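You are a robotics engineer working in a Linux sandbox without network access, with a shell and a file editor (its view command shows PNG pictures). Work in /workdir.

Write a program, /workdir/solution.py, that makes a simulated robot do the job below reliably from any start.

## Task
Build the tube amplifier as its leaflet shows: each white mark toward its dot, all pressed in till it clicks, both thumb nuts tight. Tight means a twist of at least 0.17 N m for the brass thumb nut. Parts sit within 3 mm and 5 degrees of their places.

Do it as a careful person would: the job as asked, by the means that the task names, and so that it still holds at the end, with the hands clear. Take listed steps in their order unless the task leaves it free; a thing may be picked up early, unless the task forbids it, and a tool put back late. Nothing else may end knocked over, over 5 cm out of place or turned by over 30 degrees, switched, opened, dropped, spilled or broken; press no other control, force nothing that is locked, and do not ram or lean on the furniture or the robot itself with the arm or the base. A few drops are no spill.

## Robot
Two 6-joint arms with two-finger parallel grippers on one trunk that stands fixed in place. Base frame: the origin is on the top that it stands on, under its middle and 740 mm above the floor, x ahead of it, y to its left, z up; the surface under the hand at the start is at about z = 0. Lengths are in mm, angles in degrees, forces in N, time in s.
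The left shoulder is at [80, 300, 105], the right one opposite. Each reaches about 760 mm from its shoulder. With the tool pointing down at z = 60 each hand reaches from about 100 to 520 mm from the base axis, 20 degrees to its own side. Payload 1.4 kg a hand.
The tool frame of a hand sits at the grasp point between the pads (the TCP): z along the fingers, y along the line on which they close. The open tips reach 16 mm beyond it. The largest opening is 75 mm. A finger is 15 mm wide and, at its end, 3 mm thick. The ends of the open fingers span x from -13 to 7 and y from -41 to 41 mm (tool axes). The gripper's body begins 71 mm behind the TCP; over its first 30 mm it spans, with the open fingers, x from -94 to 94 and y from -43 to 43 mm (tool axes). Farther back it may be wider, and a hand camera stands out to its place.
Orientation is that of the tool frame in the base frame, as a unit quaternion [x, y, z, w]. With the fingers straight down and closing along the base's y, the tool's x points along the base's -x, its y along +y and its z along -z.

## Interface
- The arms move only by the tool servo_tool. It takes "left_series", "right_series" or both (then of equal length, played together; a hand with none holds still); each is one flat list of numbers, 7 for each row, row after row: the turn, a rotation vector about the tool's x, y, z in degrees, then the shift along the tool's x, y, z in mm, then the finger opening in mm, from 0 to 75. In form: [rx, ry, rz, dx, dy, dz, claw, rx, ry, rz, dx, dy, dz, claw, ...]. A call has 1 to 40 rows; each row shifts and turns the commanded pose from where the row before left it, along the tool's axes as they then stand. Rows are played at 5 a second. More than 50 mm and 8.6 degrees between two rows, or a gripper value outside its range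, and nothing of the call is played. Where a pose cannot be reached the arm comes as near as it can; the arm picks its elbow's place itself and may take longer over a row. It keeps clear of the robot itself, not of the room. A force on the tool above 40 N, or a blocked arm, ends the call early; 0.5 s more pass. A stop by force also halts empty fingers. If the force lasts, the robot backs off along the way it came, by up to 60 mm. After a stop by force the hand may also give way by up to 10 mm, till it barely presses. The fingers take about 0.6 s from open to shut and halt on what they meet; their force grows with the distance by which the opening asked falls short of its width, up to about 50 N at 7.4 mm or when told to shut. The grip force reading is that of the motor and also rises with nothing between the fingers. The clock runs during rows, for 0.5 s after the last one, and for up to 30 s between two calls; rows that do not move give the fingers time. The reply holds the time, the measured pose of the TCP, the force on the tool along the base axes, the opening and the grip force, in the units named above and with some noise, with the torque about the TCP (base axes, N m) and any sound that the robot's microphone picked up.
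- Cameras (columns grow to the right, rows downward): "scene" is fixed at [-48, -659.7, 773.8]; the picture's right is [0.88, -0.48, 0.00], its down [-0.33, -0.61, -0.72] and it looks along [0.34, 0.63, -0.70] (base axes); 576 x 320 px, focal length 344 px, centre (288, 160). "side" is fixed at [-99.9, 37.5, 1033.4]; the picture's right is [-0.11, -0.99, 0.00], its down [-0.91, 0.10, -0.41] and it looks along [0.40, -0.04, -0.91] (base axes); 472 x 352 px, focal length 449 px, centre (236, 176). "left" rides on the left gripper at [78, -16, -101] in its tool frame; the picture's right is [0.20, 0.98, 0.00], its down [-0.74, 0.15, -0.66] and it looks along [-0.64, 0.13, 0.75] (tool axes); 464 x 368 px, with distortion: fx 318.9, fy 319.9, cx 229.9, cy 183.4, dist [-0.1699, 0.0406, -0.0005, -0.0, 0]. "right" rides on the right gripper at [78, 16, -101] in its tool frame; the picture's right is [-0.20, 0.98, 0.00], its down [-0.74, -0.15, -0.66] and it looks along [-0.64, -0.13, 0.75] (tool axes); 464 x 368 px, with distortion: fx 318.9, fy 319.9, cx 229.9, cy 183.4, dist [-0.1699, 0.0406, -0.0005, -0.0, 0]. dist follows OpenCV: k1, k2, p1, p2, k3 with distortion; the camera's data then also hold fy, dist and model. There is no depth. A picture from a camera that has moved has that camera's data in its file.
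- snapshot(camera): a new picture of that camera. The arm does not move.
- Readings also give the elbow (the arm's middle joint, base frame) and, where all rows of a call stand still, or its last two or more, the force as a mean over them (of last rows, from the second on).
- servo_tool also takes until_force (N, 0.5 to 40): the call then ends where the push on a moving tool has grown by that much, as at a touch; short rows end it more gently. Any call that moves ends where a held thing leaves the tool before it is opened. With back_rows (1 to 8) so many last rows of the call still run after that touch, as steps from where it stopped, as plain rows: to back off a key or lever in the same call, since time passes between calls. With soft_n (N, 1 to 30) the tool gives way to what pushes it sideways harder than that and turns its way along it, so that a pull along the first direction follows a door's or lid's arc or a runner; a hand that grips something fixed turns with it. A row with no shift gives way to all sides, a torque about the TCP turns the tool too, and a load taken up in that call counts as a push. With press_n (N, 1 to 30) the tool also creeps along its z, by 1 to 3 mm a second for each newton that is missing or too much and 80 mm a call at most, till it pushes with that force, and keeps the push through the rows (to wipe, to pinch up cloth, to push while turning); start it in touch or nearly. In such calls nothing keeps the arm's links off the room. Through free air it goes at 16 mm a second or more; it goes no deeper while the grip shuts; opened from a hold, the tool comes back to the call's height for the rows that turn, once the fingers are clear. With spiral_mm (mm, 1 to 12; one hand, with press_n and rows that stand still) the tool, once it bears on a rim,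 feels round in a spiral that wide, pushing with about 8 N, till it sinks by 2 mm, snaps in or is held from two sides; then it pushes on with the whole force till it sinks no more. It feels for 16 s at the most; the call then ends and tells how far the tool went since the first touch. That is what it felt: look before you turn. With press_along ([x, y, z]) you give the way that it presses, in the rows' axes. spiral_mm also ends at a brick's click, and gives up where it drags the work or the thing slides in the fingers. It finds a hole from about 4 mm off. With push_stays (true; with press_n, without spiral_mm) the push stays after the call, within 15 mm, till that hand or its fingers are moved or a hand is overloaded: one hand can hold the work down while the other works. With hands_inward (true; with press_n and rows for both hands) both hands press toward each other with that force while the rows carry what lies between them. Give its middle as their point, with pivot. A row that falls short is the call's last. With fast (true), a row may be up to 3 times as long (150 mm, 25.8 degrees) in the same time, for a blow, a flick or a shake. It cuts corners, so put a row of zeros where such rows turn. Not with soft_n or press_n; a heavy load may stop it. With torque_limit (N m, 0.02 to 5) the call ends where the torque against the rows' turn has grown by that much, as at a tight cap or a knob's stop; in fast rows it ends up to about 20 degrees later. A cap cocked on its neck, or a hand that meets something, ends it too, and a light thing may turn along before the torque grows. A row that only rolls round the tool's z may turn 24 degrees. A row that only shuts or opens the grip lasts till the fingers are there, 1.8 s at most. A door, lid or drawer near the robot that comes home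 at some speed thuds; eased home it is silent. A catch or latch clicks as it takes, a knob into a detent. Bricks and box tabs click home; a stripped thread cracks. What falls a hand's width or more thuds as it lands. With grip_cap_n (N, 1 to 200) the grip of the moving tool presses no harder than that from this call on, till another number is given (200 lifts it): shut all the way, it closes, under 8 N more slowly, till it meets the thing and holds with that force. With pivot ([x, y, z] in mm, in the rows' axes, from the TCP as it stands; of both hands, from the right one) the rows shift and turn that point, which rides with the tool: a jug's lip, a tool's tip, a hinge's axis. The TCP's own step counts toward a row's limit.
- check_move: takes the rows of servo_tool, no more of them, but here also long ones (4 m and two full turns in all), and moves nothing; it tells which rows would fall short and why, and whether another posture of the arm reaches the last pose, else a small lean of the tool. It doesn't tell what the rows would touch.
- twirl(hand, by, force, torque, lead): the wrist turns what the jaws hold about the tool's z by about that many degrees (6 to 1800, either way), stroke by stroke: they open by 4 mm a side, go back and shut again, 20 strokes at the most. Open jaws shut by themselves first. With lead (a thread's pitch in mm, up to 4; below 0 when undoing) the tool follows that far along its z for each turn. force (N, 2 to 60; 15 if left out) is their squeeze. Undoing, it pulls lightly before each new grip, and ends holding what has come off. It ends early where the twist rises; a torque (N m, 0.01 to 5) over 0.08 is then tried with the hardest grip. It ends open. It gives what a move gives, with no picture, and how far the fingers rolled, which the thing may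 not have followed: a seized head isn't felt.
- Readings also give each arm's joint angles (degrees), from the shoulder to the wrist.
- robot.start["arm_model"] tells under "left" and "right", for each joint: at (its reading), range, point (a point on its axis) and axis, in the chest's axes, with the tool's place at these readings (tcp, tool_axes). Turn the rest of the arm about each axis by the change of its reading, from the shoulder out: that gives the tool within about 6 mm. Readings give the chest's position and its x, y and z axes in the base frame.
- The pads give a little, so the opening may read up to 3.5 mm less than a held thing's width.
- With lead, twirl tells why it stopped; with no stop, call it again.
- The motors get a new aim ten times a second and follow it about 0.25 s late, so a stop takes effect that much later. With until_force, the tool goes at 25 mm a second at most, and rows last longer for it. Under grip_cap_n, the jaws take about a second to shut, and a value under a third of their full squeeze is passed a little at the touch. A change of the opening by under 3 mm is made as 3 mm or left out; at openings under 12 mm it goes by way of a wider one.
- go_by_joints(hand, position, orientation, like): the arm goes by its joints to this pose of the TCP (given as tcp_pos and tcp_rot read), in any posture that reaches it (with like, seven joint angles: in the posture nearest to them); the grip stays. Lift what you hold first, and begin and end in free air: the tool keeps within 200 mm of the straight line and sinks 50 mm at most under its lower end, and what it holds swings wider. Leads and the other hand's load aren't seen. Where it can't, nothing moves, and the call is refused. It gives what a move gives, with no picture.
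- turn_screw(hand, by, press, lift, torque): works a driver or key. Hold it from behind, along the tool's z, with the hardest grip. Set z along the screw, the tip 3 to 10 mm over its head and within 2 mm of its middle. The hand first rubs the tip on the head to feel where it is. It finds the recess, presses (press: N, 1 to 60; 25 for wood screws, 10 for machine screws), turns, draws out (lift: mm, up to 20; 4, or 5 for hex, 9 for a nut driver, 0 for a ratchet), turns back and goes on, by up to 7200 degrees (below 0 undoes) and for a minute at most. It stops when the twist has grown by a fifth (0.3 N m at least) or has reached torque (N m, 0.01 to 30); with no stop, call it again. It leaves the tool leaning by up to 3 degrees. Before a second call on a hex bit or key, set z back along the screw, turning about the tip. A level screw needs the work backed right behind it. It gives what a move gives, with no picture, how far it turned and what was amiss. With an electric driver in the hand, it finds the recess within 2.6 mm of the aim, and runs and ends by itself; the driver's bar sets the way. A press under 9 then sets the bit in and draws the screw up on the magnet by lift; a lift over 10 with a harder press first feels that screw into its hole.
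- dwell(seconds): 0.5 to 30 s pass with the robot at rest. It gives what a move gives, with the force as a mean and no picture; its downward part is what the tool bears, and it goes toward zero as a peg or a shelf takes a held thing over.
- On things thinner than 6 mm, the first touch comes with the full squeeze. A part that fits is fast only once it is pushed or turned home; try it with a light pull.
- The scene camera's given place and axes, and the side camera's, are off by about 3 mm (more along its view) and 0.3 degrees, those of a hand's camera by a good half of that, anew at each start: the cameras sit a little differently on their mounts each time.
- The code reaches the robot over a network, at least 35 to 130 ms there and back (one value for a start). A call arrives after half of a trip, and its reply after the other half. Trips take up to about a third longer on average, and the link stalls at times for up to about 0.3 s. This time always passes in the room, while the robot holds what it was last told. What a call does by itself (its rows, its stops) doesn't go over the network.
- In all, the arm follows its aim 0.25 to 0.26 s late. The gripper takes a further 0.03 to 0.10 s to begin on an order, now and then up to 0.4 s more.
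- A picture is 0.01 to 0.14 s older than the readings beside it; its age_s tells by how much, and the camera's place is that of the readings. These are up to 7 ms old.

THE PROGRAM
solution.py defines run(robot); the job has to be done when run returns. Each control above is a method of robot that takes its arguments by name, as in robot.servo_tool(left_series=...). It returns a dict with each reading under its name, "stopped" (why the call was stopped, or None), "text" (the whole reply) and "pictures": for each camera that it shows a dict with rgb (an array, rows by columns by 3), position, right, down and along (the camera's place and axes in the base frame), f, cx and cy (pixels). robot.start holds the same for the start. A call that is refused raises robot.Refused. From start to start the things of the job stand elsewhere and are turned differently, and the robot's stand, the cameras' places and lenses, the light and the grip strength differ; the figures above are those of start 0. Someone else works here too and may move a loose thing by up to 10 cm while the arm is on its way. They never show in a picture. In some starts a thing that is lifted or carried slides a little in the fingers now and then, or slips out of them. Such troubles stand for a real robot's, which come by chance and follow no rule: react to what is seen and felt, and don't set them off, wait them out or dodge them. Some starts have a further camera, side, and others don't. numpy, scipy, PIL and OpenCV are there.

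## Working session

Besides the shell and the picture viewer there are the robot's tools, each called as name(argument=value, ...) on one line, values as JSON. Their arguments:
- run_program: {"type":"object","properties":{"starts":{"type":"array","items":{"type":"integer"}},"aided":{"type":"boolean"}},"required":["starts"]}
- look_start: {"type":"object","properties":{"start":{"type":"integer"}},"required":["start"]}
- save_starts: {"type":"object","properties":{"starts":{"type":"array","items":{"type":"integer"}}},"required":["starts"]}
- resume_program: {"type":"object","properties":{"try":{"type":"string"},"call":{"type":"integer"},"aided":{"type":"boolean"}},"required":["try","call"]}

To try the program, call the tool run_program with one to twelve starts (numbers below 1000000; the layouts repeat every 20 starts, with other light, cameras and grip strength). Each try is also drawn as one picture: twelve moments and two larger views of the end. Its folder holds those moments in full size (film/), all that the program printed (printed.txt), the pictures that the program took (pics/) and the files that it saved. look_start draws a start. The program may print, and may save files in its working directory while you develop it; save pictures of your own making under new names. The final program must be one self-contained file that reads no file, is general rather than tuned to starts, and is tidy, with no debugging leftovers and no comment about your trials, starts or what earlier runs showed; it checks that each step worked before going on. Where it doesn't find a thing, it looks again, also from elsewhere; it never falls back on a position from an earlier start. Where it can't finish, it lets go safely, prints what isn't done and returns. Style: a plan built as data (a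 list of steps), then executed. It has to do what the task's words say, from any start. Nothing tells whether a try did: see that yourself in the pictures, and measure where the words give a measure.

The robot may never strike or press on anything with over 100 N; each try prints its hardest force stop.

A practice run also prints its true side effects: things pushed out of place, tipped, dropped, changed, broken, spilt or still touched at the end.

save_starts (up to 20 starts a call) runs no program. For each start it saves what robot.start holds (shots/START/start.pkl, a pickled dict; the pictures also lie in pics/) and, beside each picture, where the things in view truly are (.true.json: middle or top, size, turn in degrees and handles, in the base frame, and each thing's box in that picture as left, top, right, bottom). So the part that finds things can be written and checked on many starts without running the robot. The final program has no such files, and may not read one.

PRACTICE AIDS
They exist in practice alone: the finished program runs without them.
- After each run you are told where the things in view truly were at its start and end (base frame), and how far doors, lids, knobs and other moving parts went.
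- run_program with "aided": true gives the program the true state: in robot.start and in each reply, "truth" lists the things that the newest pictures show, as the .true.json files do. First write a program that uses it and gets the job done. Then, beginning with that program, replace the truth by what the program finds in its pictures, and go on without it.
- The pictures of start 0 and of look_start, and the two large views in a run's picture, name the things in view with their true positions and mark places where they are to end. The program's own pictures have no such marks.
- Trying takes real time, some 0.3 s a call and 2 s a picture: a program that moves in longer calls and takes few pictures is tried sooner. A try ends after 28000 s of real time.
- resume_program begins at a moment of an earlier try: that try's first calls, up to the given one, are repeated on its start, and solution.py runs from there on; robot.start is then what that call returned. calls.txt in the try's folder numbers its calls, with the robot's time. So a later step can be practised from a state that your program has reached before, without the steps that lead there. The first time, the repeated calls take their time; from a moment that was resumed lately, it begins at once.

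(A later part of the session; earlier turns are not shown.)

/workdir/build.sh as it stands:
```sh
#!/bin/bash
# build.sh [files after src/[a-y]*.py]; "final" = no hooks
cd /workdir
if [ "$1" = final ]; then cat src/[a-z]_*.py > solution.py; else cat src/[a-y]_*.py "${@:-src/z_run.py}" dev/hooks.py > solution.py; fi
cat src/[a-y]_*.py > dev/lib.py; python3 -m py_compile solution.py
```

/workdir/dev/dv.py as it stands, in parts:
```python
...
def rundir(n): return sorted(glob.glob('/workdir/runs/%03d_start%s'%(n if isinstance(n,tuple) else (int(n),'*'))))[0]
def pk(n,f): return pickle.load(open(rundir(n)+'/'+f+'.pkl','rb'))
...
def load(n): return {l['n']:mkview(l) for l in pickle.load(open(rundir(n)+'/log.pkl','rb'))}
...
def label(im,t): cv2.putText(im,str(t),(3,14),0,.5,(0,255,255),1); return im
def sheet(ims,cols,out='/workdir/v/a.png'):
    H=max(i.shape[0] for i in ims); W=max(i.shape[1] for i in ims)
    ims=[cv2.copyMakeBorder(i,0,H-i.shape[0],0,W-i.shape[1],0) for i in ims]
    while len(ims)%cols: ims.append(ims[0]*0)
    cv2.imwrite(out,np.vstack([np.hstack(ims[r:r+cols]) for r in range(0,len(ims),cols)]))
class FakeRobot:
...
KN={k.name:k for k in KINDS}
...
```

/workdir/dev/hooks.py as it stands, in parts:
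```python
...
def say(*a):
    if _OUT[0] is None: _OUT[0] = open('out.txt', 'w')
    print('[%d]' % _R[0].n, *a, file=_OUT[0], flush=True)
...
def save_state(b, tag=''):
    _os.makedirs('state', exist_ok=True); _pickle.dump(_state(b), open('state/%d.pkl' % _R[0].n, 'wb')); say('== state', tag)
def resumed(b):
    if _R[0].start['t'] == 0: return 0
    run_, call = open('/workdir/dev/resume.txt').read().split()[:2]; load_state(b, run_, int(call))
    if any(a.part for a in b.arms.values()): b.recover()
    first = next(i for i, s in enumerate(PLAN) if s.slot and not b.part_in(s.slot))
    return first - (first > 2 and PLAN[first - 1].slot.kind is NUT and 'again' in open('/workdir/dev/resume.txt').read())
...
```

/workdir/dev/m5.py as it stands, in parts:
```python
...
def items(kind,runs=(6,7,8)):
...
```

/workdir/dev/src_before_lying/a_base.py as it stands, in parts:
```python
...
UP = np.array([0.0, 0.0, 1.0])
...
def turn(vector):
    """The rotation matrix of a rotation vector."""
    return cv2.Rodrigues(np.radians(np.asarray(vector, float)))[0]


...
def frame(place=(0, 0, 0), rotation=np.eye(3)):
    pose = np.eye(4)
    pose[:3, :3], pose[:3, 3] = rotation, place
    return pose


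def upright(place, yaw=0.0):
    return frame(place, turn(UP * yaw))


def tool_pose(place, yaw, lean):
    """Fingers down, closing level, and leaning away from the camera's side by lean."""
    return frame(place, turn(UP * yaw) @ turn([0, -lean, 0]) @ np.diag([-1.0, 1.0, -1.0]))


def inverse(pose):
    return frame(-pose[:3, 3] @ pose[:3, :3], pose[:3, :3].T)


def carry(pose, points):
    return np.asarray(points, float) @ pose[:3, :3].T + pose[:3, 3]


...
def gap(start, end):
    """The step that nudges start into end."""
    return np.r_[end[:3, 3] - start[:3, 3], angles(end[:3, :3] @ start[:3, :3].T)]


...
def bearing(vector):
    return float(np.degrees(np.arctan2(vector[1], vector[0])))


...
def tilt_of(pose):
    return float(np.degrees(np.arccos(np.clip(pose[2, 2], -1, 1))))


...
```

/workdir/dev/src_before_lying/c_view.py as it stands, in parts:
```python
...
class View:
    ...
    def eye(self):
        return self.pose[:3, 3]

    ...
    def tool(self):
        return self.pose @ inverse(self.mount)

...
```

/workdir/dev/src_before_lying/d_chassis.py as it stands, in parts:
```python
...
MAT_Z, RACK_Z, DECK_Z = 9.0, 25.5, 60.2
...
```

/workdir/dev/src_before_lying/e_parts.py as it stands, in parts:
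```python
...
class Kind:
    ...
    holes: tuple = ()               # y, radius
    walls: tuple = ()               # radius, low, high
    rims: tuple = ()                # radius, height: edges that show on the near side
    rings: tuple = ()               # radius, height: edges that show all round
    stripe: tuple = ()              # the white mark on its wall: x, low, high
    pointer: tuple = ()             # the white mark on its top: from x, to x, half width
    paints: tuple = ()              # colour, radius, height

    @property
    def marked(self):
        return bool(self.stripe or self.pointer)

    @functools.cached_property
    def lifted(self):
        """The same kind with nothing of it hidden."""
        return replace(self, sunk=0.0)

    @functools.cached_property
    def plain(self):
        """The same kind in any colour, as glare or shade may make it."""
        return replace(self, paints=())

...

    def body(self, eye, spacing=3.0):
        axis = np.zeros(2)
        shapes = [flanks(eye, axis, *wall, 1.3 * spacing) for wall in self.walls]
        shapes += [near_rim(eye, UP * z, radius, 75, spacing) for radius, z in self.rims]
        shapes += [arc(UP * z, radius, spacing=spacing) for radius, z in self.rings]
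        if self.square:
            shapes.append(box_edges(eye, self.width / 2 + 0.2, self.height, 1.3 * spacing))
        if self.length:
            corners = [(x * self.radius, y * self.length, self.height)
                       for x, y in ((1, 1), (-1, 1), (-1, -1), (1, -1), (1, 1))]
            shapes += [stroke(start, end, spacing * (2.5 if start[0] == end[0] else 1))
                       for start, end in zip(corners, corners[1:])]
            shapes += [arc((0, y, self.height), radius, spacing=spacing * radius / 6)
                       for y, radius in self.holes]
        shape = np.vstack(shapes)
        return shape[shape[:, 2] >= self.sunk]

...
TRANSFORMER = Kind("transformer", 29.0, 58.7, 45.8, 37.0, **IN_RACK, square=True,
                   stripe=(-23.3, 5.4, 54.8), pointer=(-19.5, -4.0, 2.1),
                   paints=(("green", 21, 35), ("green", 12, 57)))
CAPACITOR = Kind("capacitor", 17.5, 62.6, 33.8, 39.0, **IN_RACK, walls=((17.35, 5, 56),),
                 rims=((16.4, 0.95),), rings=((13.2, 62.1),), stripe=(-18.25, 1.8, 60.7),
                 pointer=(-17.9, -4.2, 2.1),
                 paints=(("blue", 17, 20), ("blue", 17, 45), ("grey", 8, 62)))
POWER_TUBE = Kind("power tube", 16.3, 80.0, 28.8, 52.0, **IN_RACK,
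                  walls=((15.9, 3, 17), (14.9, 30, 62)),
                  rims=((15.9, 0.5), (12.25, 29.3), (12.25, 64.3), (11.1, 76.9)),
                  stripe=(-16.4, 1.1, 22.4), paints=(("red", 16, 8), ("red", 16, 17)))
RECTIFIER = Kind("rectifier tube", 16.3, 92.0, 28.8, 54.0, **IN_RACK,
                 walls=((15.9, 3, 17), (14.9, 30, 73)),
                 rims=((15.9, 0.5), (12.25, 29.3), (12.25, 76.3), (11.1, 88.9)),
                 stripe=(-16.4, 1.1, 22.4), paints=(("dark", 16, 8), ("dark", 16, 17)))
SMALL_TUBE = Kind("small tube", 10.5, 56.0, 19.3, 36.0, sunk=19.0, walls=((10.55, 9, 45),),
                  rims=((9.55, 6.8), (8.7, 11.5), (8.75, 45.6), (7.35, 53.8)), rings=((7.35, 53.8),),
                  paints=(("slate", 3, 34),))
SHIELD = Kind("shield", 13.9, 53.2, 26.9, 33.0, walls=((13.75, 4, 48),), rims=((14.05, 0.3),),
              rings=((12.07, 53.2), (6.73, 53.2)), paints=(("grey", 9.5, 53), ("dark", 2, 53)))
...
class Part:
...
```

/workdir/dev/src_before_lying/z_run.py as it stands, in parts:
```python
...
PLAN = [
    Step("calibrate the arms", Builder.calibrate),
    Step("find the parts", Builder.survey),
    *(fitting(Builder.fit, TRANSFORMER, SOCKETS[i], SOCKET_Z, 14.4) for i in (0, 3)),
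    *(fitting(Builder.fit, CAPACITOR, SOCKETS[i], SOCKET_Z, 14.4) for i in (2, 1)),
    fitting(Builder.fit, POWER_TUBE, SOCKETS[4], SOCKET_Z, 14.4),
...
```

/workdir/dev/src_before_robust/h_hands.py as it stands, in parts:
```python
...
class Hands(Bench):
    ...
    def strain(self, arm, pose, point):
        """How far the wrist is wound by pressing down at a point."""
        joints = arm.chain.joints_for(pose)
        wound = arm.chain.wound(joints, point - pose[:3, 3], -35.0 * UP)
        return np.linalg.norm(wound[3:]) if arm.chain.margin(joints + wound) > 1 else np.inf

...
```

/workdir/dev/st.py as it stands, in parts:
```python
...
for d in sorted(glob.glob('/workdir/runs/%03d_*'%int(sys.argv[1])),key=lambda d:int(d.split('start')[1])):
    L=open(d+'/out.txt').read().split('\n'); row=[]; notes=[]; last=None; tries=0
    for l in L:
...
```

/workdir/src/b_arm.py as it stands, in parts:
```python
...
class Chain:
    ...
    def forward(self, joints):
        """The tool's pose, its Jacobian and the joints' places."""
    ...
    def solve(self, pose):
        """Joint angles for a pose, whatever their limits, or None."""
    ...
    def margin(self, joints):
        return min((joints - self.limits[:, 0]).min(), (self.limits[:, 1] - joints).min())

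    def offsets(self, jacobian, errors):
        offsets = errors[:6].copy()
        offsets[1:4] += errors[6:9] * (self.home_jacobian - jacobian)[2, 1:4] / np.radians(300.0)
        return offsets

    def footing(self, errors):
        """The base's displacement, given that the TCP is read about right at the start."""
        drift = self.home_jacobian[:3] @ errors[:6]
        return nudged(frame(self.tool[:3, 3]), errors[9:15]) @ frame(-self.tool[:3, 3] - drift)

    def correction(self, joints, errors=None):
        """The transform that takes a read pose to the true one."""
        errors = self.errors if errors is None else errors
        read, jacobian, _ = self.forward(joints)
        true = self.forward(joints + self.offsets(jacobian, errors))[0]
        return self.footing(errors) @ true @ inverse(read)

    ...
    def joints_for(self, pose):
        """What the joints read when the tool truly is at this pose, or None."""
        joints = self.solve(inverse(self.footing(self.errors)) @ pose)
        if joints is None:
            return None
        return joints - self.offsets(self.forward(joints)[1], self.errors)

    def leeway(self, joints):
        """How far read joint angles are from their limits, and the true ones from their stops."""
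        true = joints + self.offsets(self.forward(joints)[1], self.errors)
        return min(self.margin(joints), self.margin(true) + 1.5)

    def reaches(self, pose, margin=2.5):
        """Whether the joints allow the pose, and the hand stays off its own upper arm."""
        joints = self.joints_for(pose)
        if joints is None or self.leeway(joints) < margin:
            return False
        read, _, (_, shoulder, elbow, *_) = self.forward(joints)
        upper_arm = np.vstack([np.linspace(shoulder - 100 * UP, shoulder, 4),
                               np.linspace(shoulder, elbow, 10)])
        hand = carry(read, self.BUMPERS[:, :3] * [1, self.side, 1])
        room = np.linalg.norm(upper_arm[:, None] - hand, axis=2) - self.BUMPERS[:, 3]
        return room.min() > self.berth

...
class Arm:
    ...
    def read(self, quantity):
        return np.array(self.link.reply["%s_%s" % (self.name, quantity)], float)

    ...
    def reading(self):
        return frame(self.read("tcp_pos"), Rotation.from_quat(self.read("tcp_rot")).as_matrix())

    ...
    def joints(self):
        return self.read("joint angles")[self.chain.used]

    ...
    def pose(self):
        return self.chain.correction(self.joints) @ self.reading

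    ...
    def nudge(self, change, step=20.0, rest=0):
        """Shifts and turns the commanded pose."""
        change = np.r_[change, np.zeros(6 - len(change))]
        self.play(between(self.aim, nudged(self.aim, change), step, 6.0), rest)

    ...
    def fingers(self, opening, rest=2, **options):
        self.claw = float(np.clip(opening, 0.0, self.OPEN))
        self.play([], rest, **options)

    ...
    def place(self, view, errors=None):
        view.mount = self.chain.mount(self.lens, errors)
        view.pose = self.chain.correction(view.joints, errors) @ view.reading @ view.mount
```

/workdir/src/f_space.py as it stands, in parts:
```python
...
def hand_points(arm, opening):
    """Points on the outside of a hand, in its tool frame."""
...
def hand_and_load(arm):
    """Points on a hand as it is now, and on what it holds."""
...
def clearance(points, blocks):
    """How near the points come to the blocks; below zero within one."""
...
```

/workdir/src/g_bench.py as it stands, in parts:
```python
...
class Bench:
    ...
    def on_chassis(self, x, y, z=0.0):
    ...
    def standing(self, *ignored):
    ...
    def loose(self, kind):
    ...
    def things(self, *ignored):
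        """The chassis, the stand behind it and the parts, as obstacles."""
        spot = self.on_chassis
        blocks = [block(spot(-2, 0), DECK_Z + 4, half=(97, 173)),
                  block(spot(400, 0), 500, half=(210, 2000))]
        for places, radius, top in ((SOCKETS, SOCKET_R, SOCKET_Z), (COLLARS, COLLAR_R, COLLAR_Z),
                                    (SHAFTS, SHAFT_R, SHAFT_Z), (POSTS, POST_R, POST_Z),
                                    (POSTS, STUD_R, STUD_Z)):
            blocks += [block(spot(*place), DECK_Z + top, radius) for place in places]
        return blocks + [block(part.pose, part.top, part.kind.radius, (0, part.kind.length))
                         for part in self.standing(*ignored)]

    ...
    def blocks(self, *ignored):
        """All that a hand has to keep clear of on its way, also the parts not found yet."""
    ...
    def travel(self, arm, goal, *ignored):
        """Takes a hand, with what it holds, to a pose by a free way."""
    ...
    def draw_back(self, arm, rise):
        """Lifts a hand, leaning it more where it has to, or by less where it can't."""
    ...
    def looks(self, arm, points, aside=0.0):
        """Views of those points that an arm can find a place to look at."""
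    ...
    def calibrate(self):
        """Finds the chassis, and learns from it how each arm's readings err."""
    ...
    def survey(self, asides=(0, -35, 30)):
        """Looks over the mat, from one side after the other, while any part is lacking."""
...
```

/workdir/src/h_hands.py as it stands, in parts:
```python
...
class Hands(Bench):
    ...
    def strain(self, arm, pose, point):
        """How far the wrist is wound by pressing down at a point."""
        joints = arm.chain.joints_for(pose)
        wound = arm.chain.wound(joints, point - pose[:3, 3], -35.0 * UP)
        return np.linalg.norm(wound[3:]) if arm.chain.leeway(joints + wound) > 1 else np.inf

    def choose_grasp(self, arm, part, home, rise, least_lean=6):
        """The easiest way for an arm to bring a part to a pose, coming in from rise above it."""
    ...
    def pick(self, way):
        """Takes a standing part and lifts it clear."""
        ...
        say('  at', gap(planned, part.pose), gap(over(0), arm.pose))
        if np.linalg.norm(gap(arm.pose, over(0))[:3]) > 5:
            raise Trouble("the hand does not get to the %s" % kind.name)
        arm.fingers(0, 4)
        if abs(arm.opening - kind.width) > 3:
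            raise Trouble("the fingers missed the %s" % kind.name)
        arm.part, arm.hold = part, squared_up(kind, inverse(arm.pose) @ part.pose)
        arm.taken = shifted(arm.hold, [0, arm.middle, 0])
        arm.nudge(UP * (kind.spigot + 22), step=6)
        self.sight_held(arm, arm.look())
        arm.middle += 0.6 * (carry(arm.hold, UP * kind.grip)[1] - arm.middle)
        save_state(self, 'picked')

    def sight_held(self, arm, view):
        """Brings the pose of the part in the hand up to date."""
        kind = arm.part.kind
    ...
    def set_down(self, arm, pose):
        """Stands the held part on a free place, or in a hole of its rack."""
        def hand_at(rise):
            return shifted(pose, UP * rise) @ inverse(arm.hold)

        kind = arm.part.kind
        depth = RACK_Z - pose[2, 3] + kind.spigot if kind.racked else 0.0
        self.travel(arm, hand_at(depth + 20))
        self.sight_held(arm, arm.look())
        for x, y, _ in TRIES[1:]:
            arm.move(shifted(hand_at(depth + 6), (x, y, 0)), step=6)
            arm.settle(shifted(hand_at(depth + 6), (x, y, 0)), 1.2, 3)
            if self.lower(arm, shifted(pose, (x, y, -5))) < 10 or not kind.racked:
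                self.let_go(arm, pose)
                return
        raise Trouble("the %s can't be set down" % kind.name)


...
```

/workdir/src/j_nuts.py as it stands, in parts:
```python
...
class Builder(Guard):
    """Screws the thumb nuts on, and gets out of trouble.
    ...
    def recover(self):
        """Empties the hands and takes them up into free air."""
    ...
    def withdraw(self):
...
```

```bash
cd /workdir; ./p <<'E'
import os
for st in (22,23,29,33,35,36,37,38,39):
    J=pk((39,st),'joints'); B=Builder(FakeRobot(st%20),[])
    f=sorted(os.listdir(rundir((39,st))+'/state'),key=lambda f:int(f[:-4]))[2][:-4]; S=pk((39,st),'state/'+f)
    for h,a in B.arms.items():
        a.chain.errors=S['arms'][h]['errors']; R=[]
        for n,hh,poses,aim,j,rd,part,fn in J:
            if hh!=h or fn in ('press','push','swing','wind','tighten','start_nut'): continue
            q=a.chain.solve(a.chain.forward(j)[0]@inverse(rd)@aim)
            if q is not None: R.append(np.r_[n,j,q-j,a.chain.offsets(a.chain.forward(j)[1],a.chain.errors)[3]])
        R=np.array(R); bad=R[R[:,10]>1.8]
        print(st,h[0],'off4 %.1f'%a.chain.errors[3],'maxJ4 %.1f'%R[:,4].max(),'bad',len(bad),[(int(b[0]),*b[1:7].round().astype(int).tolist(),round(b[10],1)) for b in bad[::max(1,len(bad)//3)][:4]])
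E
```

```text
22 l off4 -0.1 maxJ4 84.9 bad 0 []
22 r off4 -1.3 maxJ4 84.7 bad 0 []
23 l off4 8.0 maxJ4 80.9 bad 31 [(191, 44, 40, 44, 78, 101, 42, np.float64(1.8)), (211, 44, 39, 44, 78, 102, 42, np.float64(3.5)), (231, 44, 39, 46, 78, 101, 42, np.float64(1.9)), (248, 44, 39, 46, 77, 101, 42, np.float64(2.2))]
23 r off4 -0.6 maxJ4 84.0 bad 0 []
29 l off4 4.0 maxJ4 81.1 bad 0 []
29 r off4 5.1 maxJ4 81.0 bad 0 []
33 l off4 -1.3 maxJ4 84.5 bad 0 []
33 r off4 -1.1 maxJ4 84.1 bad 0 []
35 l off4 0.2 maxJ4 84.3 bad 0 []
35 r off4 2.6 maxJ4 82.9 bad 0 []
36 l off4 2.0 maxJ4 84.6 bad 0 []
36 r off4 0.0 maxJ4 85.0 bad 0 []
37 l off4 -4.8 maxJ4 85.1 bad 0 []
37 r off4 -2.4 maxJ4 84.7 bad 0 []
38 l off4 0.9 maxJ4 86.1 bad 0 []
38 r off4 0.7 maxJ4 84.9 bad 0 []
39 l off4 1.5 maxJ4 83.8 bad 0 []
39 r off4 1.4 maxJ4 84.2 bad 0 []
```

```bash
cd /workdir; ./p <<'E'
import os
for st,h in ((23,'left'),(29,'right'),(29,'left'),(37,'left'),(35,'right')):
    J=pk((39,st),'joints'); B=Builder(FakeRobot(st%20),[])
    f=sorted(os.listdir(rundir((39,st))+'/state'),key=lambda f:int(f[:-4]))[2][:-4]; S=pk((39,st),'state/'+f)
    a=B.arms[h]; c=a.chain; c.errors=S['arms'][h]['errors']; R=[]
    print(st,h,c.errors[:15], c.footing(c.errors)[:3,3])
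    for n,hh,poses,aim,j,rd,part,fn in J:
        if hh!=h or fn in ('press','push','swing','wind','tighten','start_nut'): continue
        q=c.solve(c.forward(j)[0]@inverse(rd)@aim); p=c.solve(c.correction(j)@rd)
        if q is not None and p is not None: R.append((n,j[3],(j+c.offsets(c.forward(j)[1],c.errors))[3],p[3],(q-j)[3],j[2],j[5]))
    R=np.array(R); print(R[np.argsort(-R[:,3])[[0,3,6,10,20,30,40]]].round(1)) if st==23 else print(R[np.argsort(-R[:,3])[:3]].round(1))
    if st==23: print(R[np.argsort(-R[:,2])[[0,1,3,6]]].round(1)); print(R[R[:,4]>1.5][::4].round(1))
E
```

```text
23 left [-0.24 -0.06  0.5   7.96 -1.5   0.94  0.42  0.3   0.03  0.19 -1.38 -1.25  0.26 -0.31  0.19] [37.38  1.35 -8.46]
[[204.   77.7  85.7  96.2   3.4  42.9  42.2]
 [228.   77.8  85.8  95.8   6.5  43.2  41.9]
 [220.   77.6  85.6  94.8   0.9  43.7  42.3]
 [207.   78.   86.   94.4   3.5  43.6  42.3]
 [243.   77.6  85.6  94.1   3.   43.1  42.4]
 [213.   78.   86.   93.2   1.5  45.8  42.8]
 [249.   77.   85.   91.6   1.6  46.   42.4]]
[[  1.   80.9  88.9  85.1   0.1 100.1   0.3]
 [  3.   80.2  88.2  85.1   0.8  80.   44.6]
 [211.   78.2  86.2  93.9   3.5  44.2  42.4]
 [209.   78.1  86.1  94.3   3.5  43.8  42.3]]
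[[189.   77.6  85.6  94.2   1.6  44.   42. ]
 [202.   77.6  85.6  94.6   2.6  43.2  42.2]
 [207.   78.   86.   94.4   3.5  43.6  42.3]
 [211.   78.2  86.2  93.9   3.5  44.2  42.4]
 [228.   77.8  85.8  95.8   6.5  43.2  41.9]
 [233.   78.   86.   92.7   1.8  46.5  42.1]
 [243.   77.6  85.6  94.1   3.   43.1  42.4]
 [247.   77.8  85.8  92.9   2.9  44.4  42.4]
 [252.   76.5  84.5  90.7   1.8  46.9  42.7]]
29 right [ 0.21  0.36  0.73  5.07  0.56 -2.18  0.05  0.36 -0.1  -0.06  1.42  0.91 -0.15 -1.18  0.24] [25.2   1.75 -7.17]
[[114.   79.7  84.7  86.8   0.7  61.2  25.2]
 [151.   78.   83.   85.4   0.3  56.1  46.6]
 [116.   78.2  83.2  85.2   0.2  62.8  25.4]]
29 left [ 0.18  0.35  0.29  3.96 -0.94 -0.73  0.31  0.13 -0.04  0.06 -1.42  0.12 -0.13 -0.75 -0.2 ] [18.25  2.79 -4.45]
[[190.   80.9  84.9  86.3   0.1  49.1  50.7]
 [188.   81.   85.   86.2   0.2  49.   50.8]
 [192.   80.5  84.5  85.9  -0.1  49.8  50.7]]
37 left [ 0.42 -0.27 -0.29 -4.76  1.15  2.51  0.31  0.24  0.15 -0.62  0.17 -0.68 -0.01  0.04 -0.43] [-23.82   4.54   1.2 ]
[[439.   85.1  80.4  80.2   0.2  69.2  56.9]
 [ 55.   82.3  77.5  79.5   0.1 114.8  -3.6]
 [ 37.   81.3  76.6  79.2   0.3 113.4  37.6]]
35 right [ 0.15  0.21  0.37  2.58 -0.04  0.62  0.03  0.08  0.11 -0.22  0.77  1.56 -0.03 -0.47  0.16] [12.11 -1.79 -1.53]
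[[148.   81.1  83.7  85.5   0.4  52.   32.2]
 [722.   81.9  84.5  85.3   0.1  78.  -68.5]
 [151.   80.8  83.4  85.2   0.   52.7  32. ]]
```

save_starts(starts=[23,29,37])

```text
shots/23: start.pkl, pics/000_scene.true.json, pics/000_right.true.json, pics/000_left.true.json, pics/000_side.true.json
shots/29: start.pkl, pics/000_scene.true.json, pics/000_right.true.json, pics/000_left.true.json, pics/000_side.true.json
shots/37: start.pkl, pics/000_scene.true.json, pics/000_right.true.json, pics/000_left.true.json, pics/000_side.true.json
```

```bash
cd /workdir; ./p <<'E'
import os
for st in (3,23,29,37):
    B=Builder(FakeRobot(st),[]); c=B.arms['left'].chain; print(st,c.home,c.points.round(0).tolist(),c.tool[:3,3],B.arms['left'].reading[:3,3])
st=23;h='left'
J=pk((39,st),'joints'); B=Builder(FakeRobot(st),[])
f=sorted(os.listdir(rundir((39,st))+'/state'),key=lambda f:int(f[:-4]))[2][:-4]; S=pk((39,st),'state/'+f)
a=B.arms[h]; c=a.chain; c.errors=S['arms'][h]['errors']
for n,hh,poses,aim,j,rd,part,fn in J:
    if hh==h and n in(1,3,5,9,36,72,85,204,211,224,228,233,252,300): print(n,j,gap(c.forward(j)[0],rd),c.solve(c.correction(j)@rd), c.solve(rd))
E
```

```text
3 [ 0.4  23.43 78.28 76.96 88.81  0.39] [[60.0, 300.0, 64.0], [80.0, 300.0, 105.0], [185.0, 299.0, 347.0], [437.0, 297.0, 356.0], [478.0, 297.0, 283.0], [440.0, 297.0, 247.0]] [398.6 293.9 115.1] [398.4 293.9 115.2]
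23 [ 0.4  23.52 78.12 77.04 88.81  0.38] [[60.0, 300.0, 64.0], [80.0, 300.0, 105.0], [186.0, 299.0, 347.0], [438.0, 297.0, 356.0], [479.0, 297.0, 284.0], [440.0, 296.0, 247.0]] [399.1 293.8 115.3] [399.1 293.8 115.2]
29 [ 0.45 25.55 79.18 75.95 89.52  0.37] [[60.0, 300.0, 64.0], [80.0, 300.0, 105.0], [194.0, 299.0, 343.0], [446.0, 297.0, 339.0], [485.0, 297.0, 265.0], [445.0, 297.0, 230.0]] [399.4 295.7  99.3] [399.1 295.7  99.1]
37 [ 0.46 25.79 74.02 81.23 89.57  0.44] [[60.0, 300.0, 64.0], [80.0, 300.0, 105.0], [195.0, 299.0, 343.0], [446.0, 297.0, 360.0], [485.0, 297.0, 285.0], [444.0, 297.0, 251.0]] [398.1 295.7 120.6] [398.1 295.6 121. ]
1 [  0.4 -18.7 100.1  80.9  90.1   0.3] [-0.01 -0.08  0.24  0.01 -0.13 -0.03] [  0.05 -12.56  97.56  85.13  88.87   1.25] [  0.44 -18.79 100.12  80.85  90.11   0.3 ]
3 [ 57.1   2.8  80.   80.2 107.2  44.6] [-0.15 -0.26  0.34 -0.13 -0.11  0.03] [ 51.27   6.15  78.51  85.14 105.24  39.98] [ 57.17   2.7   80.05  80.1  107.25  44.69]
5 [ 64.4  17.6  70.5  76.5 105.8  62.3] [-0.03  0.06 -0.08  0.05  0.04  0.07] [ 59.15  20.97  68.31  82.83 104.08  58.34] [ 64.4   17.66  70.42  76.61 105.8   62.38]
9 [57.   6.5 89.2 71.8 93.  25.9] [-0.33 -0.13 -0.17  0.06 -0.04 -0.03] [51.56 10.72 86.4  78.72 91.6  21.78] [57.1   6.51 89.22 71.8  93.08 25.95]
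72 [ -7.1  11.8 101.5  48.4  93.    8.8] [-0.4  -0.02 -0.05  0.04  0.05  0.05] [-6.87 19.3  93.51 57.12 91.89 10.39] [ -7.08  11.76 101.56  48.43  93.07   8.85]
85 [34.7 26.1 67.5 68.9 97.1 33.9] [-0.27  0.06 -0.25  0.01 -0.02 -0.06] [31.64 33.77 57.87 79.07 95.56 32.12] [34.72 26.01 67.7  68.78 97.1  33.86]
204 [ 43.9  39.8  42.9  77.7 101.4  42.2] [-0.24 -0.16  0.16 -0.09  0.08 -0.06] [40.52 54.41 18.29 95.78 99.59 40.11] [ 43.89  39.76  42.93  77.69 101.27  42.17]
211 [ 44.4  39.2  44.2  78.2 101.6  42.4] [ 0.05  0.22 -0.13 -0.02  0.01 -0.01] [40.95 51.32 24.69 93.64 99.94 40.26] [ 44.37  39.13  44.36  78.11 101.57  42.37]
224 [ 43.7  40.7  40.5  77.3 101.   41.8] [-0.22 -0.05  0.45  0.01 -0.08 -0.07] None [ 43.74  40.6   40.58  77.25 101.05  41.75]
228 [ 43.7  40.3  43.2  77.8 100.7  41.9] [-0.31  0.17  0.26 -0.07  0.04  0.02] [40.33 54.51 19.31 95.59 99.   39.89] [ 43.68  40.16  43.37  77.75 100.63  41.93]
233 [ 43.8  38.6  46.5  78.  101.   42.1] [-0.21 -0.02 -0.15  0.02  0.09  0.06] [40.41 49.87 28.77 92.64 99.44 40.09] [ 43.81  38.67  46.4   78.13 100.98  42.18]
252 [ 44.2  38.6  46.9  76.5 101.1  42.7] [-0.5  -0.12 -0.12 -0.    0.08 -0.15] [40.81 49.37 30.14 90.62 99.4  40.5 ] [ 44.23  38.56  46.98  76.49 101.01  42.6 ]
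```

```bash
cd /workdir; ls runs/039_start23/film | head -30; grep "^18[4-9] \|^19[0-9] \|^20[0-2] \|^25[0-9] \|^26[0-9] " runs/039_start23/io.txt | grep -v snap | cut -c1-120 | head -14; cat runs/039_start23/printed.txt | tail -30 | cut -c1-400 | head -20
```

```text
00_0s.png
01_38s.png
02_113s.png
03_164s.png
04_257s.png
05_364s.png
06_560s.png
07_763s.png
08_940s.png
09_1099s.png
10_1358s.png
11_1524s.png
184 294.2 servo left 27 {} [400.8, -22.6, 158.5] F [3.3, -4.6, 1.2] M [0.04, 0.02, 0.01] g 33.9 59.8
187 295.4 servo left 1 {} [405.8, -24.9, 157.8] F [-7.0, 7.3, -6.0] M [-0.17, -0.12, 0.02] g 33.9 60.3
188 296.2 servo left 1 {} [403.5, -23.9, 153.0] F [-0.9, 1.9, -3.0] M [-0.09, -0.07, -0.02] g 33.9 60.0
189 297.0 servo left 1 {} [403.4, -24.5, 154.5] F [-0.1, 0.5, -1.7] M [-0.12, -0.11, -0.01] g 33.9 59.9
190 297.8 servo left 1 {} [403.4, -24.6, 154.5] F [-0.2, -0.3, -2.7] M [-0.07, -0.07, -0.03] g 33.9 60.1
191 298.5 servo left 1 {} [402.8, -25.0, 154.2] F [-5.6, 6.5, -5.1] M [-0.14, -0.13, -0.06] g 33.9 60.3
192 299.5 servo left 2 {} [402.6, -23.1, 152.0] F [0.7, -1.1, 0.9] M [-0.07, -0.04, -0.04] g 33.9 59.7
193 300.5 servo left 2 {} [401.6, -22.6, 151.4] F [3.9, -3.8, 2.5] M [0.03, 0.04, 0.02] g 33.9 59.6
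194 301.4 servo left 2 {} [401.6, -22.7, 151.2] F [5.5, -6.7, 3.5] M [0.08, 0.07, -0.01] g 33.9 59.8
195 302.2 servo left 1 {} [400.8, -22.0, 154.1] F [-6.5, 8.2, -6.2] M [-0.05, -0.12, -0.01] g 33.9 59.8
196 303.6 servo left 4 {} [400.2, -22.7, 149.9] F [1.6, -2.5, 4.9] M [0.05, 0.12, -0.04] g 33.9 60.5
197 304.8 servo left 3 {} [399.9, -21.9, 148.1] F [-0.9, -0.3, 8.1] M [0.07, 0.12, 0.0] g 33.9 60.5
198 306.1 servo left 4 {} [398.8, -21.1, 150.5] F [-5.4, 6.1, -4.1] M [-0.07, 0.02, -0.08] g 33.9 60.0
199 307.1 servo left 2 {} [404.6, -25.2, 156.4] F [-5.3, 5.2, -5.1] M [-0.1, -0.07, 0.0] g 33.9 60.0
fit the right shield: the shield is not where it was
```

```bash
cd /workdir; ls -d runs/03[0-8]_* | tr '\n' ' '; ./p <<'E'
import os
for d in sorted(glob.glob('/workdir/runs/03[2-8]_*')):
    if not os.path.exists(d+'/joints.pkl') or not os.path.exists(d+'/state'): continue
    st=int(d.split('start')[1]); J=pickle.load(open(d+'/joints.pkl','rb')); B=Builder(FakeRobot(st%20),[])
    f=sorted(os.listdir(d+'/state'),key=lambda f:int(f[:-4]))[-1]; S=pickle.load(open(d+'/state/'+f,'rb'))
    for h,a in B.arms.items():
        c=a.chain; c.errors=S['arms'][h]['errors']; R=[]
        for n,hh,poses,aim,j,rd,part,fn in J:
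            if hh!=h or fn in ('press','push','swing','wind','tighten','start_nut'): continue
            q=c.solve(c.forward(j)[0]@inverse(rd)@aim); p=c.solve(c.correction(j)@rd)
            if q is not None and p is not None: R.append((n,j[3],(j+c.offsets(c.forward(j)[1],c.errors))[3],p[3],(q-j)[3]))
        if not R: continue
        R=np.array(R); k=R[(R[:,2:4].max(1)>88.5)]
        if len(k): print(d.split('/')[-1],h,round(c.errors[3],1),len(k),k[np.argsort(-k[:,2])[:2]].round(1).tolist(),k[np.argsort(-k[:,3])[:2]].round(1).tolist())
E
```

```text
runs/030_start2 runs/031_start2 runs/032_start0 runs/032_start1 runs/032_start3 runs/032_start4 runs/032_start5 runs/032_start6 runs/032_start7 runs/032_start8 runs/033_start0 runs/034_start0 runs/035_start0 runs/036_start3 runs/037_start3 runs/038_start0 032_start1 left 4.4 13 [[925.0, 84.1, 88.6, 86.8, 0.3], [192.0, 82.6, 87.0, 90.4, -0.2]] [[200.0, 82.3, 86.8, 90.7, 0.5], [199.0, 82.3, 86.7, 90.5, 0.2]]
032_start3 left 7.8 28 [[35.0, 82.7, 90.5, 88.2, 0.4], [33.0, 82.2, 90.0, 87.8, 0.8]] [[190.0, 77.7, 85.5, 96.6, 5.9], [188.0, 77.7, 85.5, 95.3, 3.4]]
032_start8 right 2.5 1 [[159.0, 85.6, 88.1, 90.3, -0.3]] [[159.0, 85.6, 88.1, 90.3, -0.3]]
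```

```bash
cd /workdir; ./p <<'E'
cut('src/b_arm.py','    def leeway','        read, _, (_, shoulder','''    def reaches(self, pose, margin=2.5):
        """Whether the joints allow the pose, as read and in truth, and the hand clears its arm."""
        joints, true = self.joints_for(pose), self.solve(pose)
        if joints is None or true is None or min(self.margin(joints), self.margin(true) + 1.5) < margin:
            return False
''')
sub('src/h_hands.py','arm.chain.leeway(joints + wound)','arm.chain.margin(joints + wound)')
# a part that has slid in the lift is set down and taken anew
sub('src/h_hands.py','''        arm.middle += 0.6 * (carry(arm.hold, UP * kind.grip)[1] - arm.middle)
''','''        arm.middle += 0.6 * (carry(arm.hold, UP * kind.grip)[1] - arm.middle)
        shortfall = part.place[2] + kind.spigot + kind.sunk + 10 - (arm.pose @ arm.hold)[2, 3]
        if shortfall > 0:
            arm.nudge(UP * shortfall, step=6)
''')
sub('src/h_hands.py','''        arm.nudge(UP * (kind.spigot + 22), step=6)
''','''        arm.nudge(UP * (kind.spigot + 22), step=6)
''')
E
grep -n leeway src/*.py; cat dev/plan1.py
```

```text
from dv import *
import sys,glob
st=int(sys.argv[1]); run='032_start%d'%st
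f=sorted(glob.glob('/workdir/runs/%s/state/*.pkl'%run),key=lambda f:int(f.split('/')[-1][:-4]))[0]; S=pickle.load(open(f,'rb'))
src=open('/workdir/src/z_run.py').read(); exec(src[:src.index('ATTEMPTS')])
B=Builder(FakeRobot(st),[s.slot for s in PLAN if s.slot]); B.chassis=S['bench']['chassis']
B.parts=[Part(**dict(p,kind=KN[p['kind']])) for p in S['parts']]; B.racked=[replace(p) for p in B.parts if p.kind.racked]
for h,a in B.arms.items(): a.chain.errors=S['arms'][h]['errors']; a.lens=S['arms'][h]['lens']
out=[]; t=time.time()
def pick(way): out.append('%s:%s %.0f y%d/%d l%d'%(way.part.kind.name[:5],way.arm.name[0],way.cost,round(yaw_of(way.part.pose@way.grasp)),round(yaw_of(way.goal@way.grasp)),round(lean_of(way.grasp)))); B.w=way
def set_down(arm,pose): B.w.part.pose=pose; out.append('-> %s'%B.from_chassis(pose[:3,3])[:2].round())
B.pick=pick; B.set_down=set_down
for s in B.slots:
    home=B.on_chassis(*s.place,s.seat)
    try:
        if s.kind is BAR:
            bar=B.loose(BAR)[0]
            if abs(wrap(yaw_of(bar.pose)-yaw_of(B.chassis)))>90: bar.pose=bar.pose@upright((0,0,0),180)
            out.append('bar %s'%[(round(abs(g[1,3])),round(lean_of(g))) for g in (B.bar_grasp(a,bar) for a in B.arms.values())]); bar.pose,bar.fitted=home,True; continue
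        if s.kind is NUT:
            a=B.arm_at(home[:3,3]); l=turning_lean(a,shifted(home,UP*16)); w=B.fetch(s,20,l); y=sweep(a,lambda yaw:shifted(home,UP*16)@grasp_of(NUT,yaw,lean_of(w.grasp))); l2=turning_lean(a,shifted(home,UP*6)); y2=sweep(a,lambda yaw:shifted(home,UP*6)@grasp_of(NUT,yaw,l2)); out.append('(%d %d..%d | %d %d..%d)'%(l,y[0],y[-1],l2,y2[0],y2[-1]))
        else: w=B.fetch(s,s.rim+s.over+12)
        w.part.pose,w.part.fitted=w.goal,True
    except Trouble as e: out.append('TROUBLE %s'%e); p=B.loose(s.kind)[0]; p.pose,p.fitted=home,True
print(st,round(time.time()-t),' | '.join(out))
```

```bash
cd /workdir; ./p <<'E'
sub('src/h_hands.py','''        arm.nudge(UP * (kind.spigot + 22), step=6)
''','''        arm.nudge(UP * (kind.depth + 21), step=6)
''')
sub('src/h_hands.py','part.place[2] + kind.spigot + kind.sunk + 10 -','part.place[2] + kind.depth + 8 -')
sub('src/h_hands.py','''        depth = RACK_Z - pose[2, 3] + kind.spigot if kind.racked else 0.0
''','''        depth = kind.depth
''')
sub('src/e_parts.py','''    def body(self, eye''','''    @property
    def depth(self):
        """How deep it stands in its rack."""
        return RACK_Z - self.stands + self.spigot if self.racked else 0.0

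    def body(self, eye''')
V=load((39,8011)); W=load((39,9012)); print([n for n in V if n>131],[n for n in W if 843<n<910])
sheet([label(big(V[n],1),n) for n in (136,138,140,142,152,154)]+[label(big(W[n],1),n) for n in (850,852,854)],3)
for t in V[138].truth: print(t['name'],t['centre'],t.get('size'),t.get('yaw'),{k:v for k,v in t.items() if k not in('name','centre','size','yaw','box')})
E
```

```text
[132, 136, 138, 140, 142, 145, 147, 149, 151, 154, 156, 158, 160, 163, 165, 167, 169, 172, 174, 176, 178, 181, 183, 185, 187, 190, 192, 194, 196, 198, 202, 206, 210, 214, 218, 222, 226, 230, 234, 238] [844, 846, 850, 852, 854, 856, 858, 860, 862, 864, 867, 869, 871, 873, 876, 878, 880, 882, 885, 887, 889, 891, 894, 896, 898, 900, 903, 905, 907, 909]Traceback (most recent call last):
  File "<string>", line 1, in <module>
    from dv import *; from sub import *; exec(sys.stdin.read())
                                         ~~~~^^^^^^^^^^^^^^^^^^
  File "<string>", line 15, in <module>
KeyError: 152
```

View /workdir/v/a.png

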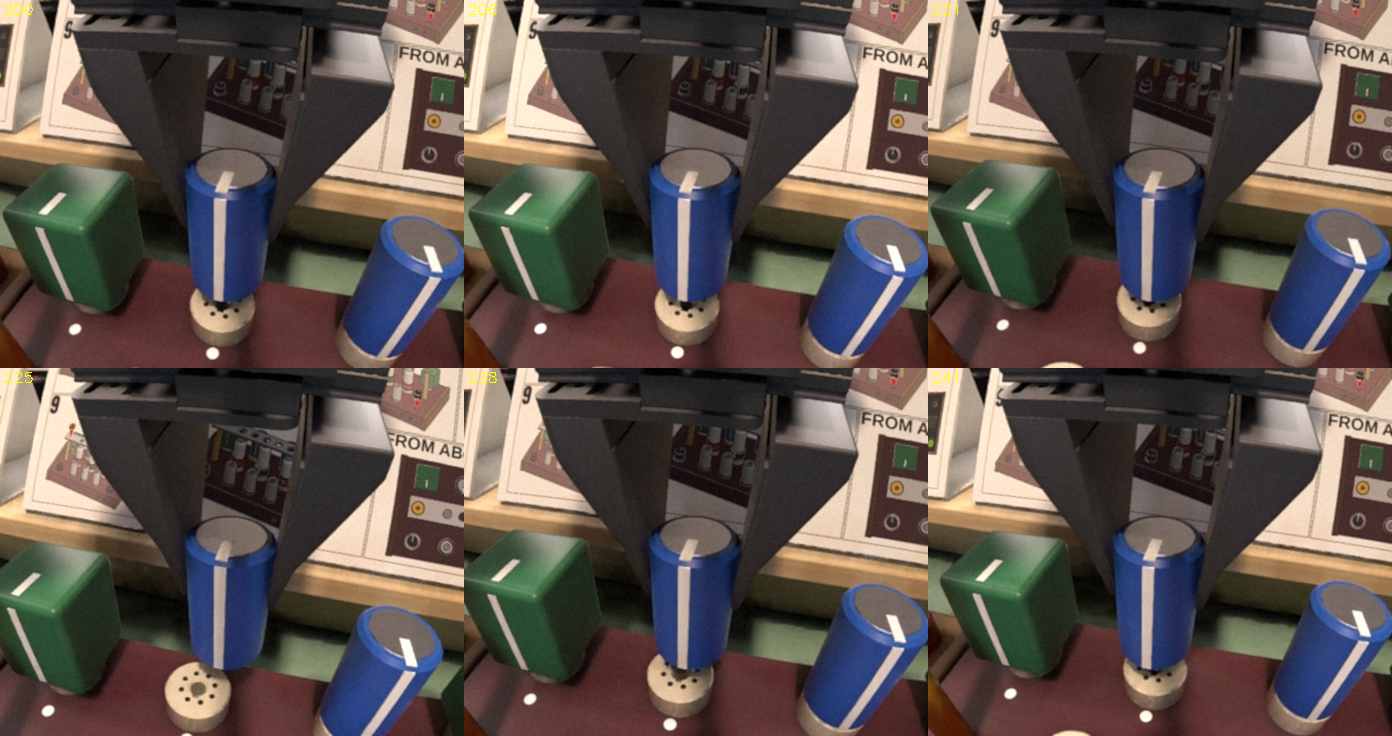

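```bash
cd /workdir; ./p <<'E'
V=load((39,8011)); W=load((39,9012))
sheet([label(big(V[n],1),n) for n in (136,138,142,156)]+[label(big(W[n],1),n) for n in (850,852)],3)
for t in V[138].truth+W[850].truth:
    if any(k in t['name'] for k in ('rack','mat','transf','small','shield')) and t['centre'][2]<70: print({k:v for k,v in t.items() if k not in('box',)})
E
```

```text
{'name': 'output transformer', 'centre': [358.0, -353.0, 48.0], 'size': [46.0, 46.0, 72.0], 'yaw': -68.0, 'tilt': 90, 'foot_top_z': [25.0, 71.0]}
{'name': 'small tube', 'centre': [339.0, 199.0, 37.0], 'size': [21.0, 21.0, 56.0], 'yaw': -77.0, 'tilt': 0, 'foot_top_z': [9.0, 65.0]}
{'name': 'tube shield', 'centre': [259.0, 274.0, 36.0], 'size': [28.0, 28.0, 53.0], 'yaw': -91.0, 'tilt': 0, 'foot_top_z': [9.0, 62.0]}
{'name': 'small tube', 'centre': [339.0, 274.0, 37.0], 'size': [21.0, 21.0, 56.0], 'yaw': -105.0, 'tilt': 0, 'foot_top_z': [9.0, 65.0]}
{'name': 'tube shield', 'centre': [261.0, -332.0, 36.0], 'size': [28.0, 28.0, 53.0], 'yaw': -119.0, 'tilt': 0, 'foot_top_z': [9.0, 62.0]}
{'name': 'small tube', 'centre': [292.0, -276.0, 19.0], 'size': [21.0, 21.0, 56.0], 'yaw': -25.0, 'tilt': 90, 'foot_top_z': [7.0, 31.0]}
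{'name': 'tube shield', 'centre': [192.0, 300.0, 23.0], 'size': [28.0, 28.0, 53.0], 'yaw': -117.0, 'tilt': 90, 'foot_top_z': [4.0, 42.0]}
{'name': 'tube shield', 'centre': [265.0, -340.0, 36.0], 'size': [28.0, 28.0, 53.0], 'yaw': -118.0, 'tilt': 0, 'foot_top_z': [9.0, 62.0]}
```

View /workdir/v/a.png

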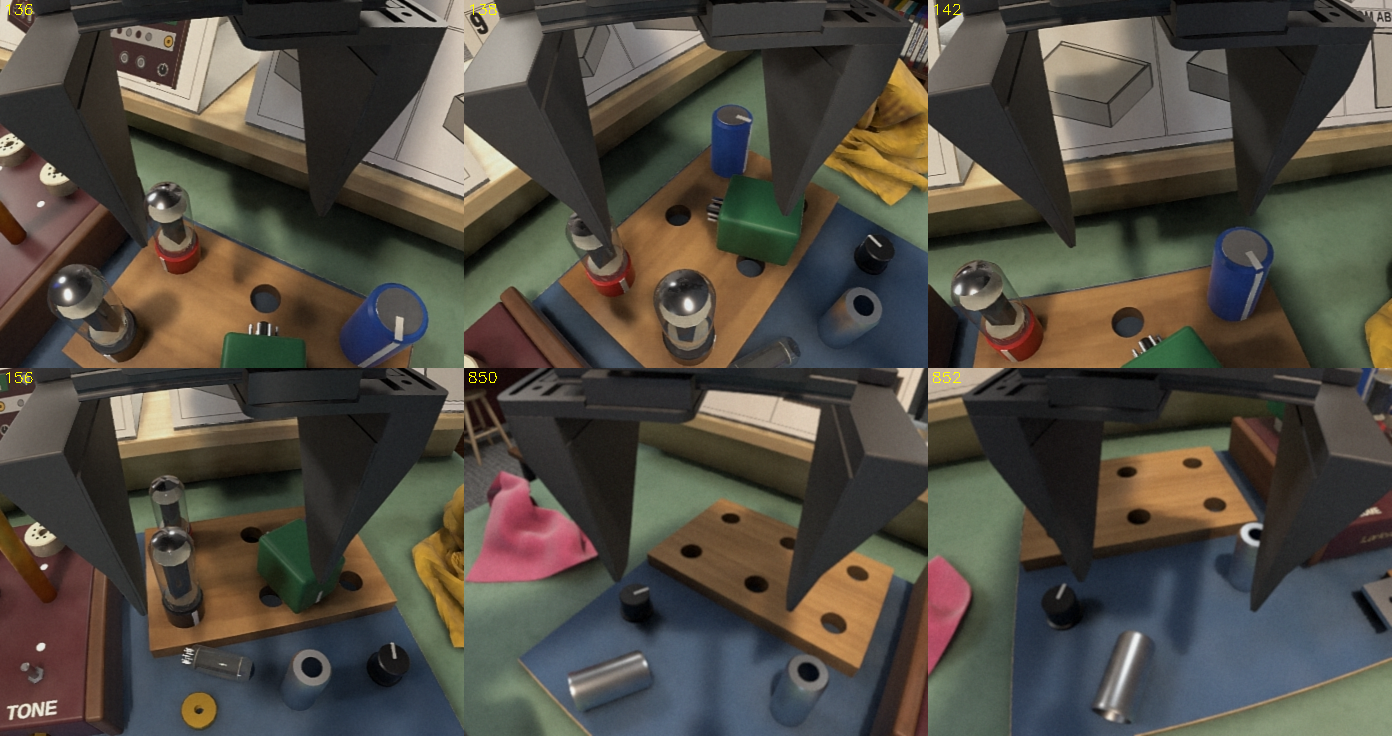

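```bash
cd /workdir; ./p <<'E'
sub('src/e_parts.py','''    @property
    def depth(self):''','''    @property
    def girth(self):
        """How high its axis is when it lies on its side."""
        return self.width / 2 if self.square else self.radius

    @property
    def depth(self):''')
cut('src/e_parts.py','''    @property
    def top(self):''',None,'''    @property
    def middle(self):
        return carry(self.pose, UP * self.kind.height / 2)

    @property
    def lying(self):
        return tilt_of(self.pose) > 50

    @property
    def top(self):
        return self.middle[2] + (self.kind.girth if self.lying else self.kind.height / 2)

    @property
    def pillar(self):
        return (*self.middle[:2], self.kind.radius, 2 * self.middle[2] - self.top, self.top)

    @property
    def block(self):
        kind = self.kind
        if not self.lying:
            return block(self.pose, self.top, kind.radius, (0, kind.length))
        middle = upright(carry(self.pose, UP * (kind.height - kind.spigot) / 2), bearing(self.pose[:3, 2]))
        return block(middle, self.top, 5.0, ((kind.height + kind.spigot) / 2 - 5, kind.girth - 5))


def on_its_side(kind, middle, heading):
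    """The pose of a part that lies with its top toward a heading. Its x points down."""
    return upright(middle, heading) @ frame(rotation=turn([0, 90, 0])) @ frame(-UP * kind.height / 2)


''')
sub('src/g_bench.py','''        return blocks + [block(part.pose, part.top, part.kind.radius, (0, part.kind.length))
                         for part in self.standing(*ignored)]''','''        return blocks + [part.block for part in self.standing(*ignored)]''')
E
./build.sh; cat > dev/feas.py <<'E'
from dv import *
import os,sys
src=open('/workdir/src/z_run.py').read(); exec(src[:src.index('ATTEMPTS')])
def state(st,step,run=39):
    d=rundir((run,st)); n=[l.split(']')[0][1:] for l in open(d+'/out.txt') if '== state' in l and step in l][0]; S=pk((run,st),'state/'+n)
    B=Builder(FakeRobot(st%20),[s.slot for s in PLAN if s.slot]); B.chassis=S['bench']['chassis']
    B.parts=[Part(**dict(p,kind=KN[p['kind']])) for p in S['parts']]; B.racked=[Part(**dict(p,kind=KN[p['kind']])) for p in S['racked']]
    for h,a in B.arms.items(): a.chain.errors=S['arms'][h]['errors']; a.lens=S['arms'][h]['lens']
    return B
E
./p <<'E'
from feas import *
B=state(22,'right transformer'); a=B.arms['right']; floor=[block(np.eye(4),MAT_Z,half=(2000,2000))]
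# reach for a hand at low height, by yaw and lean
for place in ((260,-300,26),(345,-330,48),(420,-330,48),(200,-300,26),(260,-200,26)):
    print(place)
    for lean in (-42,-36,-30,-20,0,20,44,52,60):
        print('%4d '%lean+''.join('#' if a.chain.reaches(tool_pose(place,y,lean),3) else '.' for y in range(-180,181,10)), round(clearance(carry(tool_pose(place,0,lean),hand_points(a,50)),floor),1))
E
```

```text
(260, -300, 26)
 -42 ....############.....############.... 0.9
 -36 ................#################.... 2.3
 -30 ................#################.... 1.6
 -20 ...............#################..... 0.9
   0 ...............################...... 1.0
  20 .............####....########........ -0.1
  44 ............####......#####.......... 0.6
  52 ...........#####......####........... -1.2
  60 ............####......###............ -5.5
(345, -330, 48)
 -42 .......####.............########..... 22.9
 -36 ........................#######...... 24.3
 -30 .......................########...... 23.6
 -20 ..............#################...... 22.9
   0 .............#################....... 23.0
  20 ............#################........ 21.6
  44 ...........################.......... 22.6
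  52 .........#################........... 17.3
  60 ..........################........... 0.1
(420, -330, 48)
 -42 ........##........................... 22.9
 -36 .....######................####...... 24.3
 -30 .........................######...... 23.6
 -20 .......................########...... 22.9
   0 .............#################....... 23.0
  20 ............#################........ 21.6
  44 ...........#################......... 22.6
  52 ..........#################.......... 17.3
  60 ..........################........... 0.1
(200, -300, 26)
 -42 .........###################......... 0.9
 -36 ..................##########......... 2.3
 -30 ..................##########......... 1.6
 -20 ....................########......... 0.9
   0 .......................####.......... 1.0
  20 .......................##............ -0.1
  44 ..................................... 0.6
  52 ..................................... -1.2
  60 ..................................... -5.5
(260, -200, 26)
 -42 ......###########........###########. 0.9
 -36 ..................##..#############.. 2.3
 -30 ..................#################.. 1.6
 -20 ..................#################.. 0.9
   0 .................#################... 1.0
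  20 ................################..... -0.1
  44 ..............######....######....... 0.6
  52 .............#######....#####........ -1.2
  60 ..............#####.....####......... -5.5
```

```bash
cd /workdir; cat > dev/x_lie.py <<'E'
# experiment: lay parts on their sides, then look at them from many sides
def run(robot):
    b = Builder(robot, [])
    b.calibrate(); b.survey(); rng = np.random.default_rng(_ST)
    for arm in b.arms.values():
        kinds = [SHIELD, SMALL_TUBE, RECTIFIER if arm.side < 0 else POWER_TUBE, CAPACITOR, TRANSFORMER]
        spots = [(-125, 255), (-110, 345), (-55, 230), (-50, 310), (30, 300)]
        for kind, (x, y) in zip(kinds, spots):
            try:
                part = min(b.loose(kind), key=lambda p: -p.place[1] * arm.side)
                way = b.choose_grasp(arm, part, part.pose, 30); b.pick(way)
                level = RACK_Z if x > -40 else MAT_Z
                place = np.r_[b.on_chassis(x, arm.side * y)[:2, 3], level + kind.grip + kind.spigot + 20]
                for _ in range(60):
                    pose = tool_pose(place + UP * _ / 2, rng.uniform(-80, 80), rng.choice([-25, 55]))
                    if arm.chain.reaches(pose, 4) and clearance(carry(pose, hand_and_load(arm)), b.blocks()) > 4: break
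                b.travel(arm, pose); arm.fingers(75, 4); part.pose = on_its_side(kind, np.r_[place[:2], level + kind.girth], 0); arm.part = arm.hold = None
                b.draw_back(arm, 40); say('dropped', kind.name, place)
            except Trouble as t:
                say('TROUBLE', kind.name, t)
                try: b.recover()
                except Trouble as t: say('TROUBLE', t)
    save_state(b, 'dropped')
    for arm in b.arms.values():
        for aside in (0, 35, -35):
            list(b.looks(arm, [b.on_chassis(x, arm.side * y, -35)[:3, 3] for x, y in ((-20, 330), (-30, 250), (-110, 320), (-110, 240))], aside))
    b.withdraw(); save_state(b, 'looked')
E
./build.sh dev/x_lie.py; sed -i 's/^def resumed/PLAN = globals().get("PLAN")\ndef resumed/' dev/hooks.py; ./build.sh dev/x_lie.py; echo ok
```

```text
ok
```

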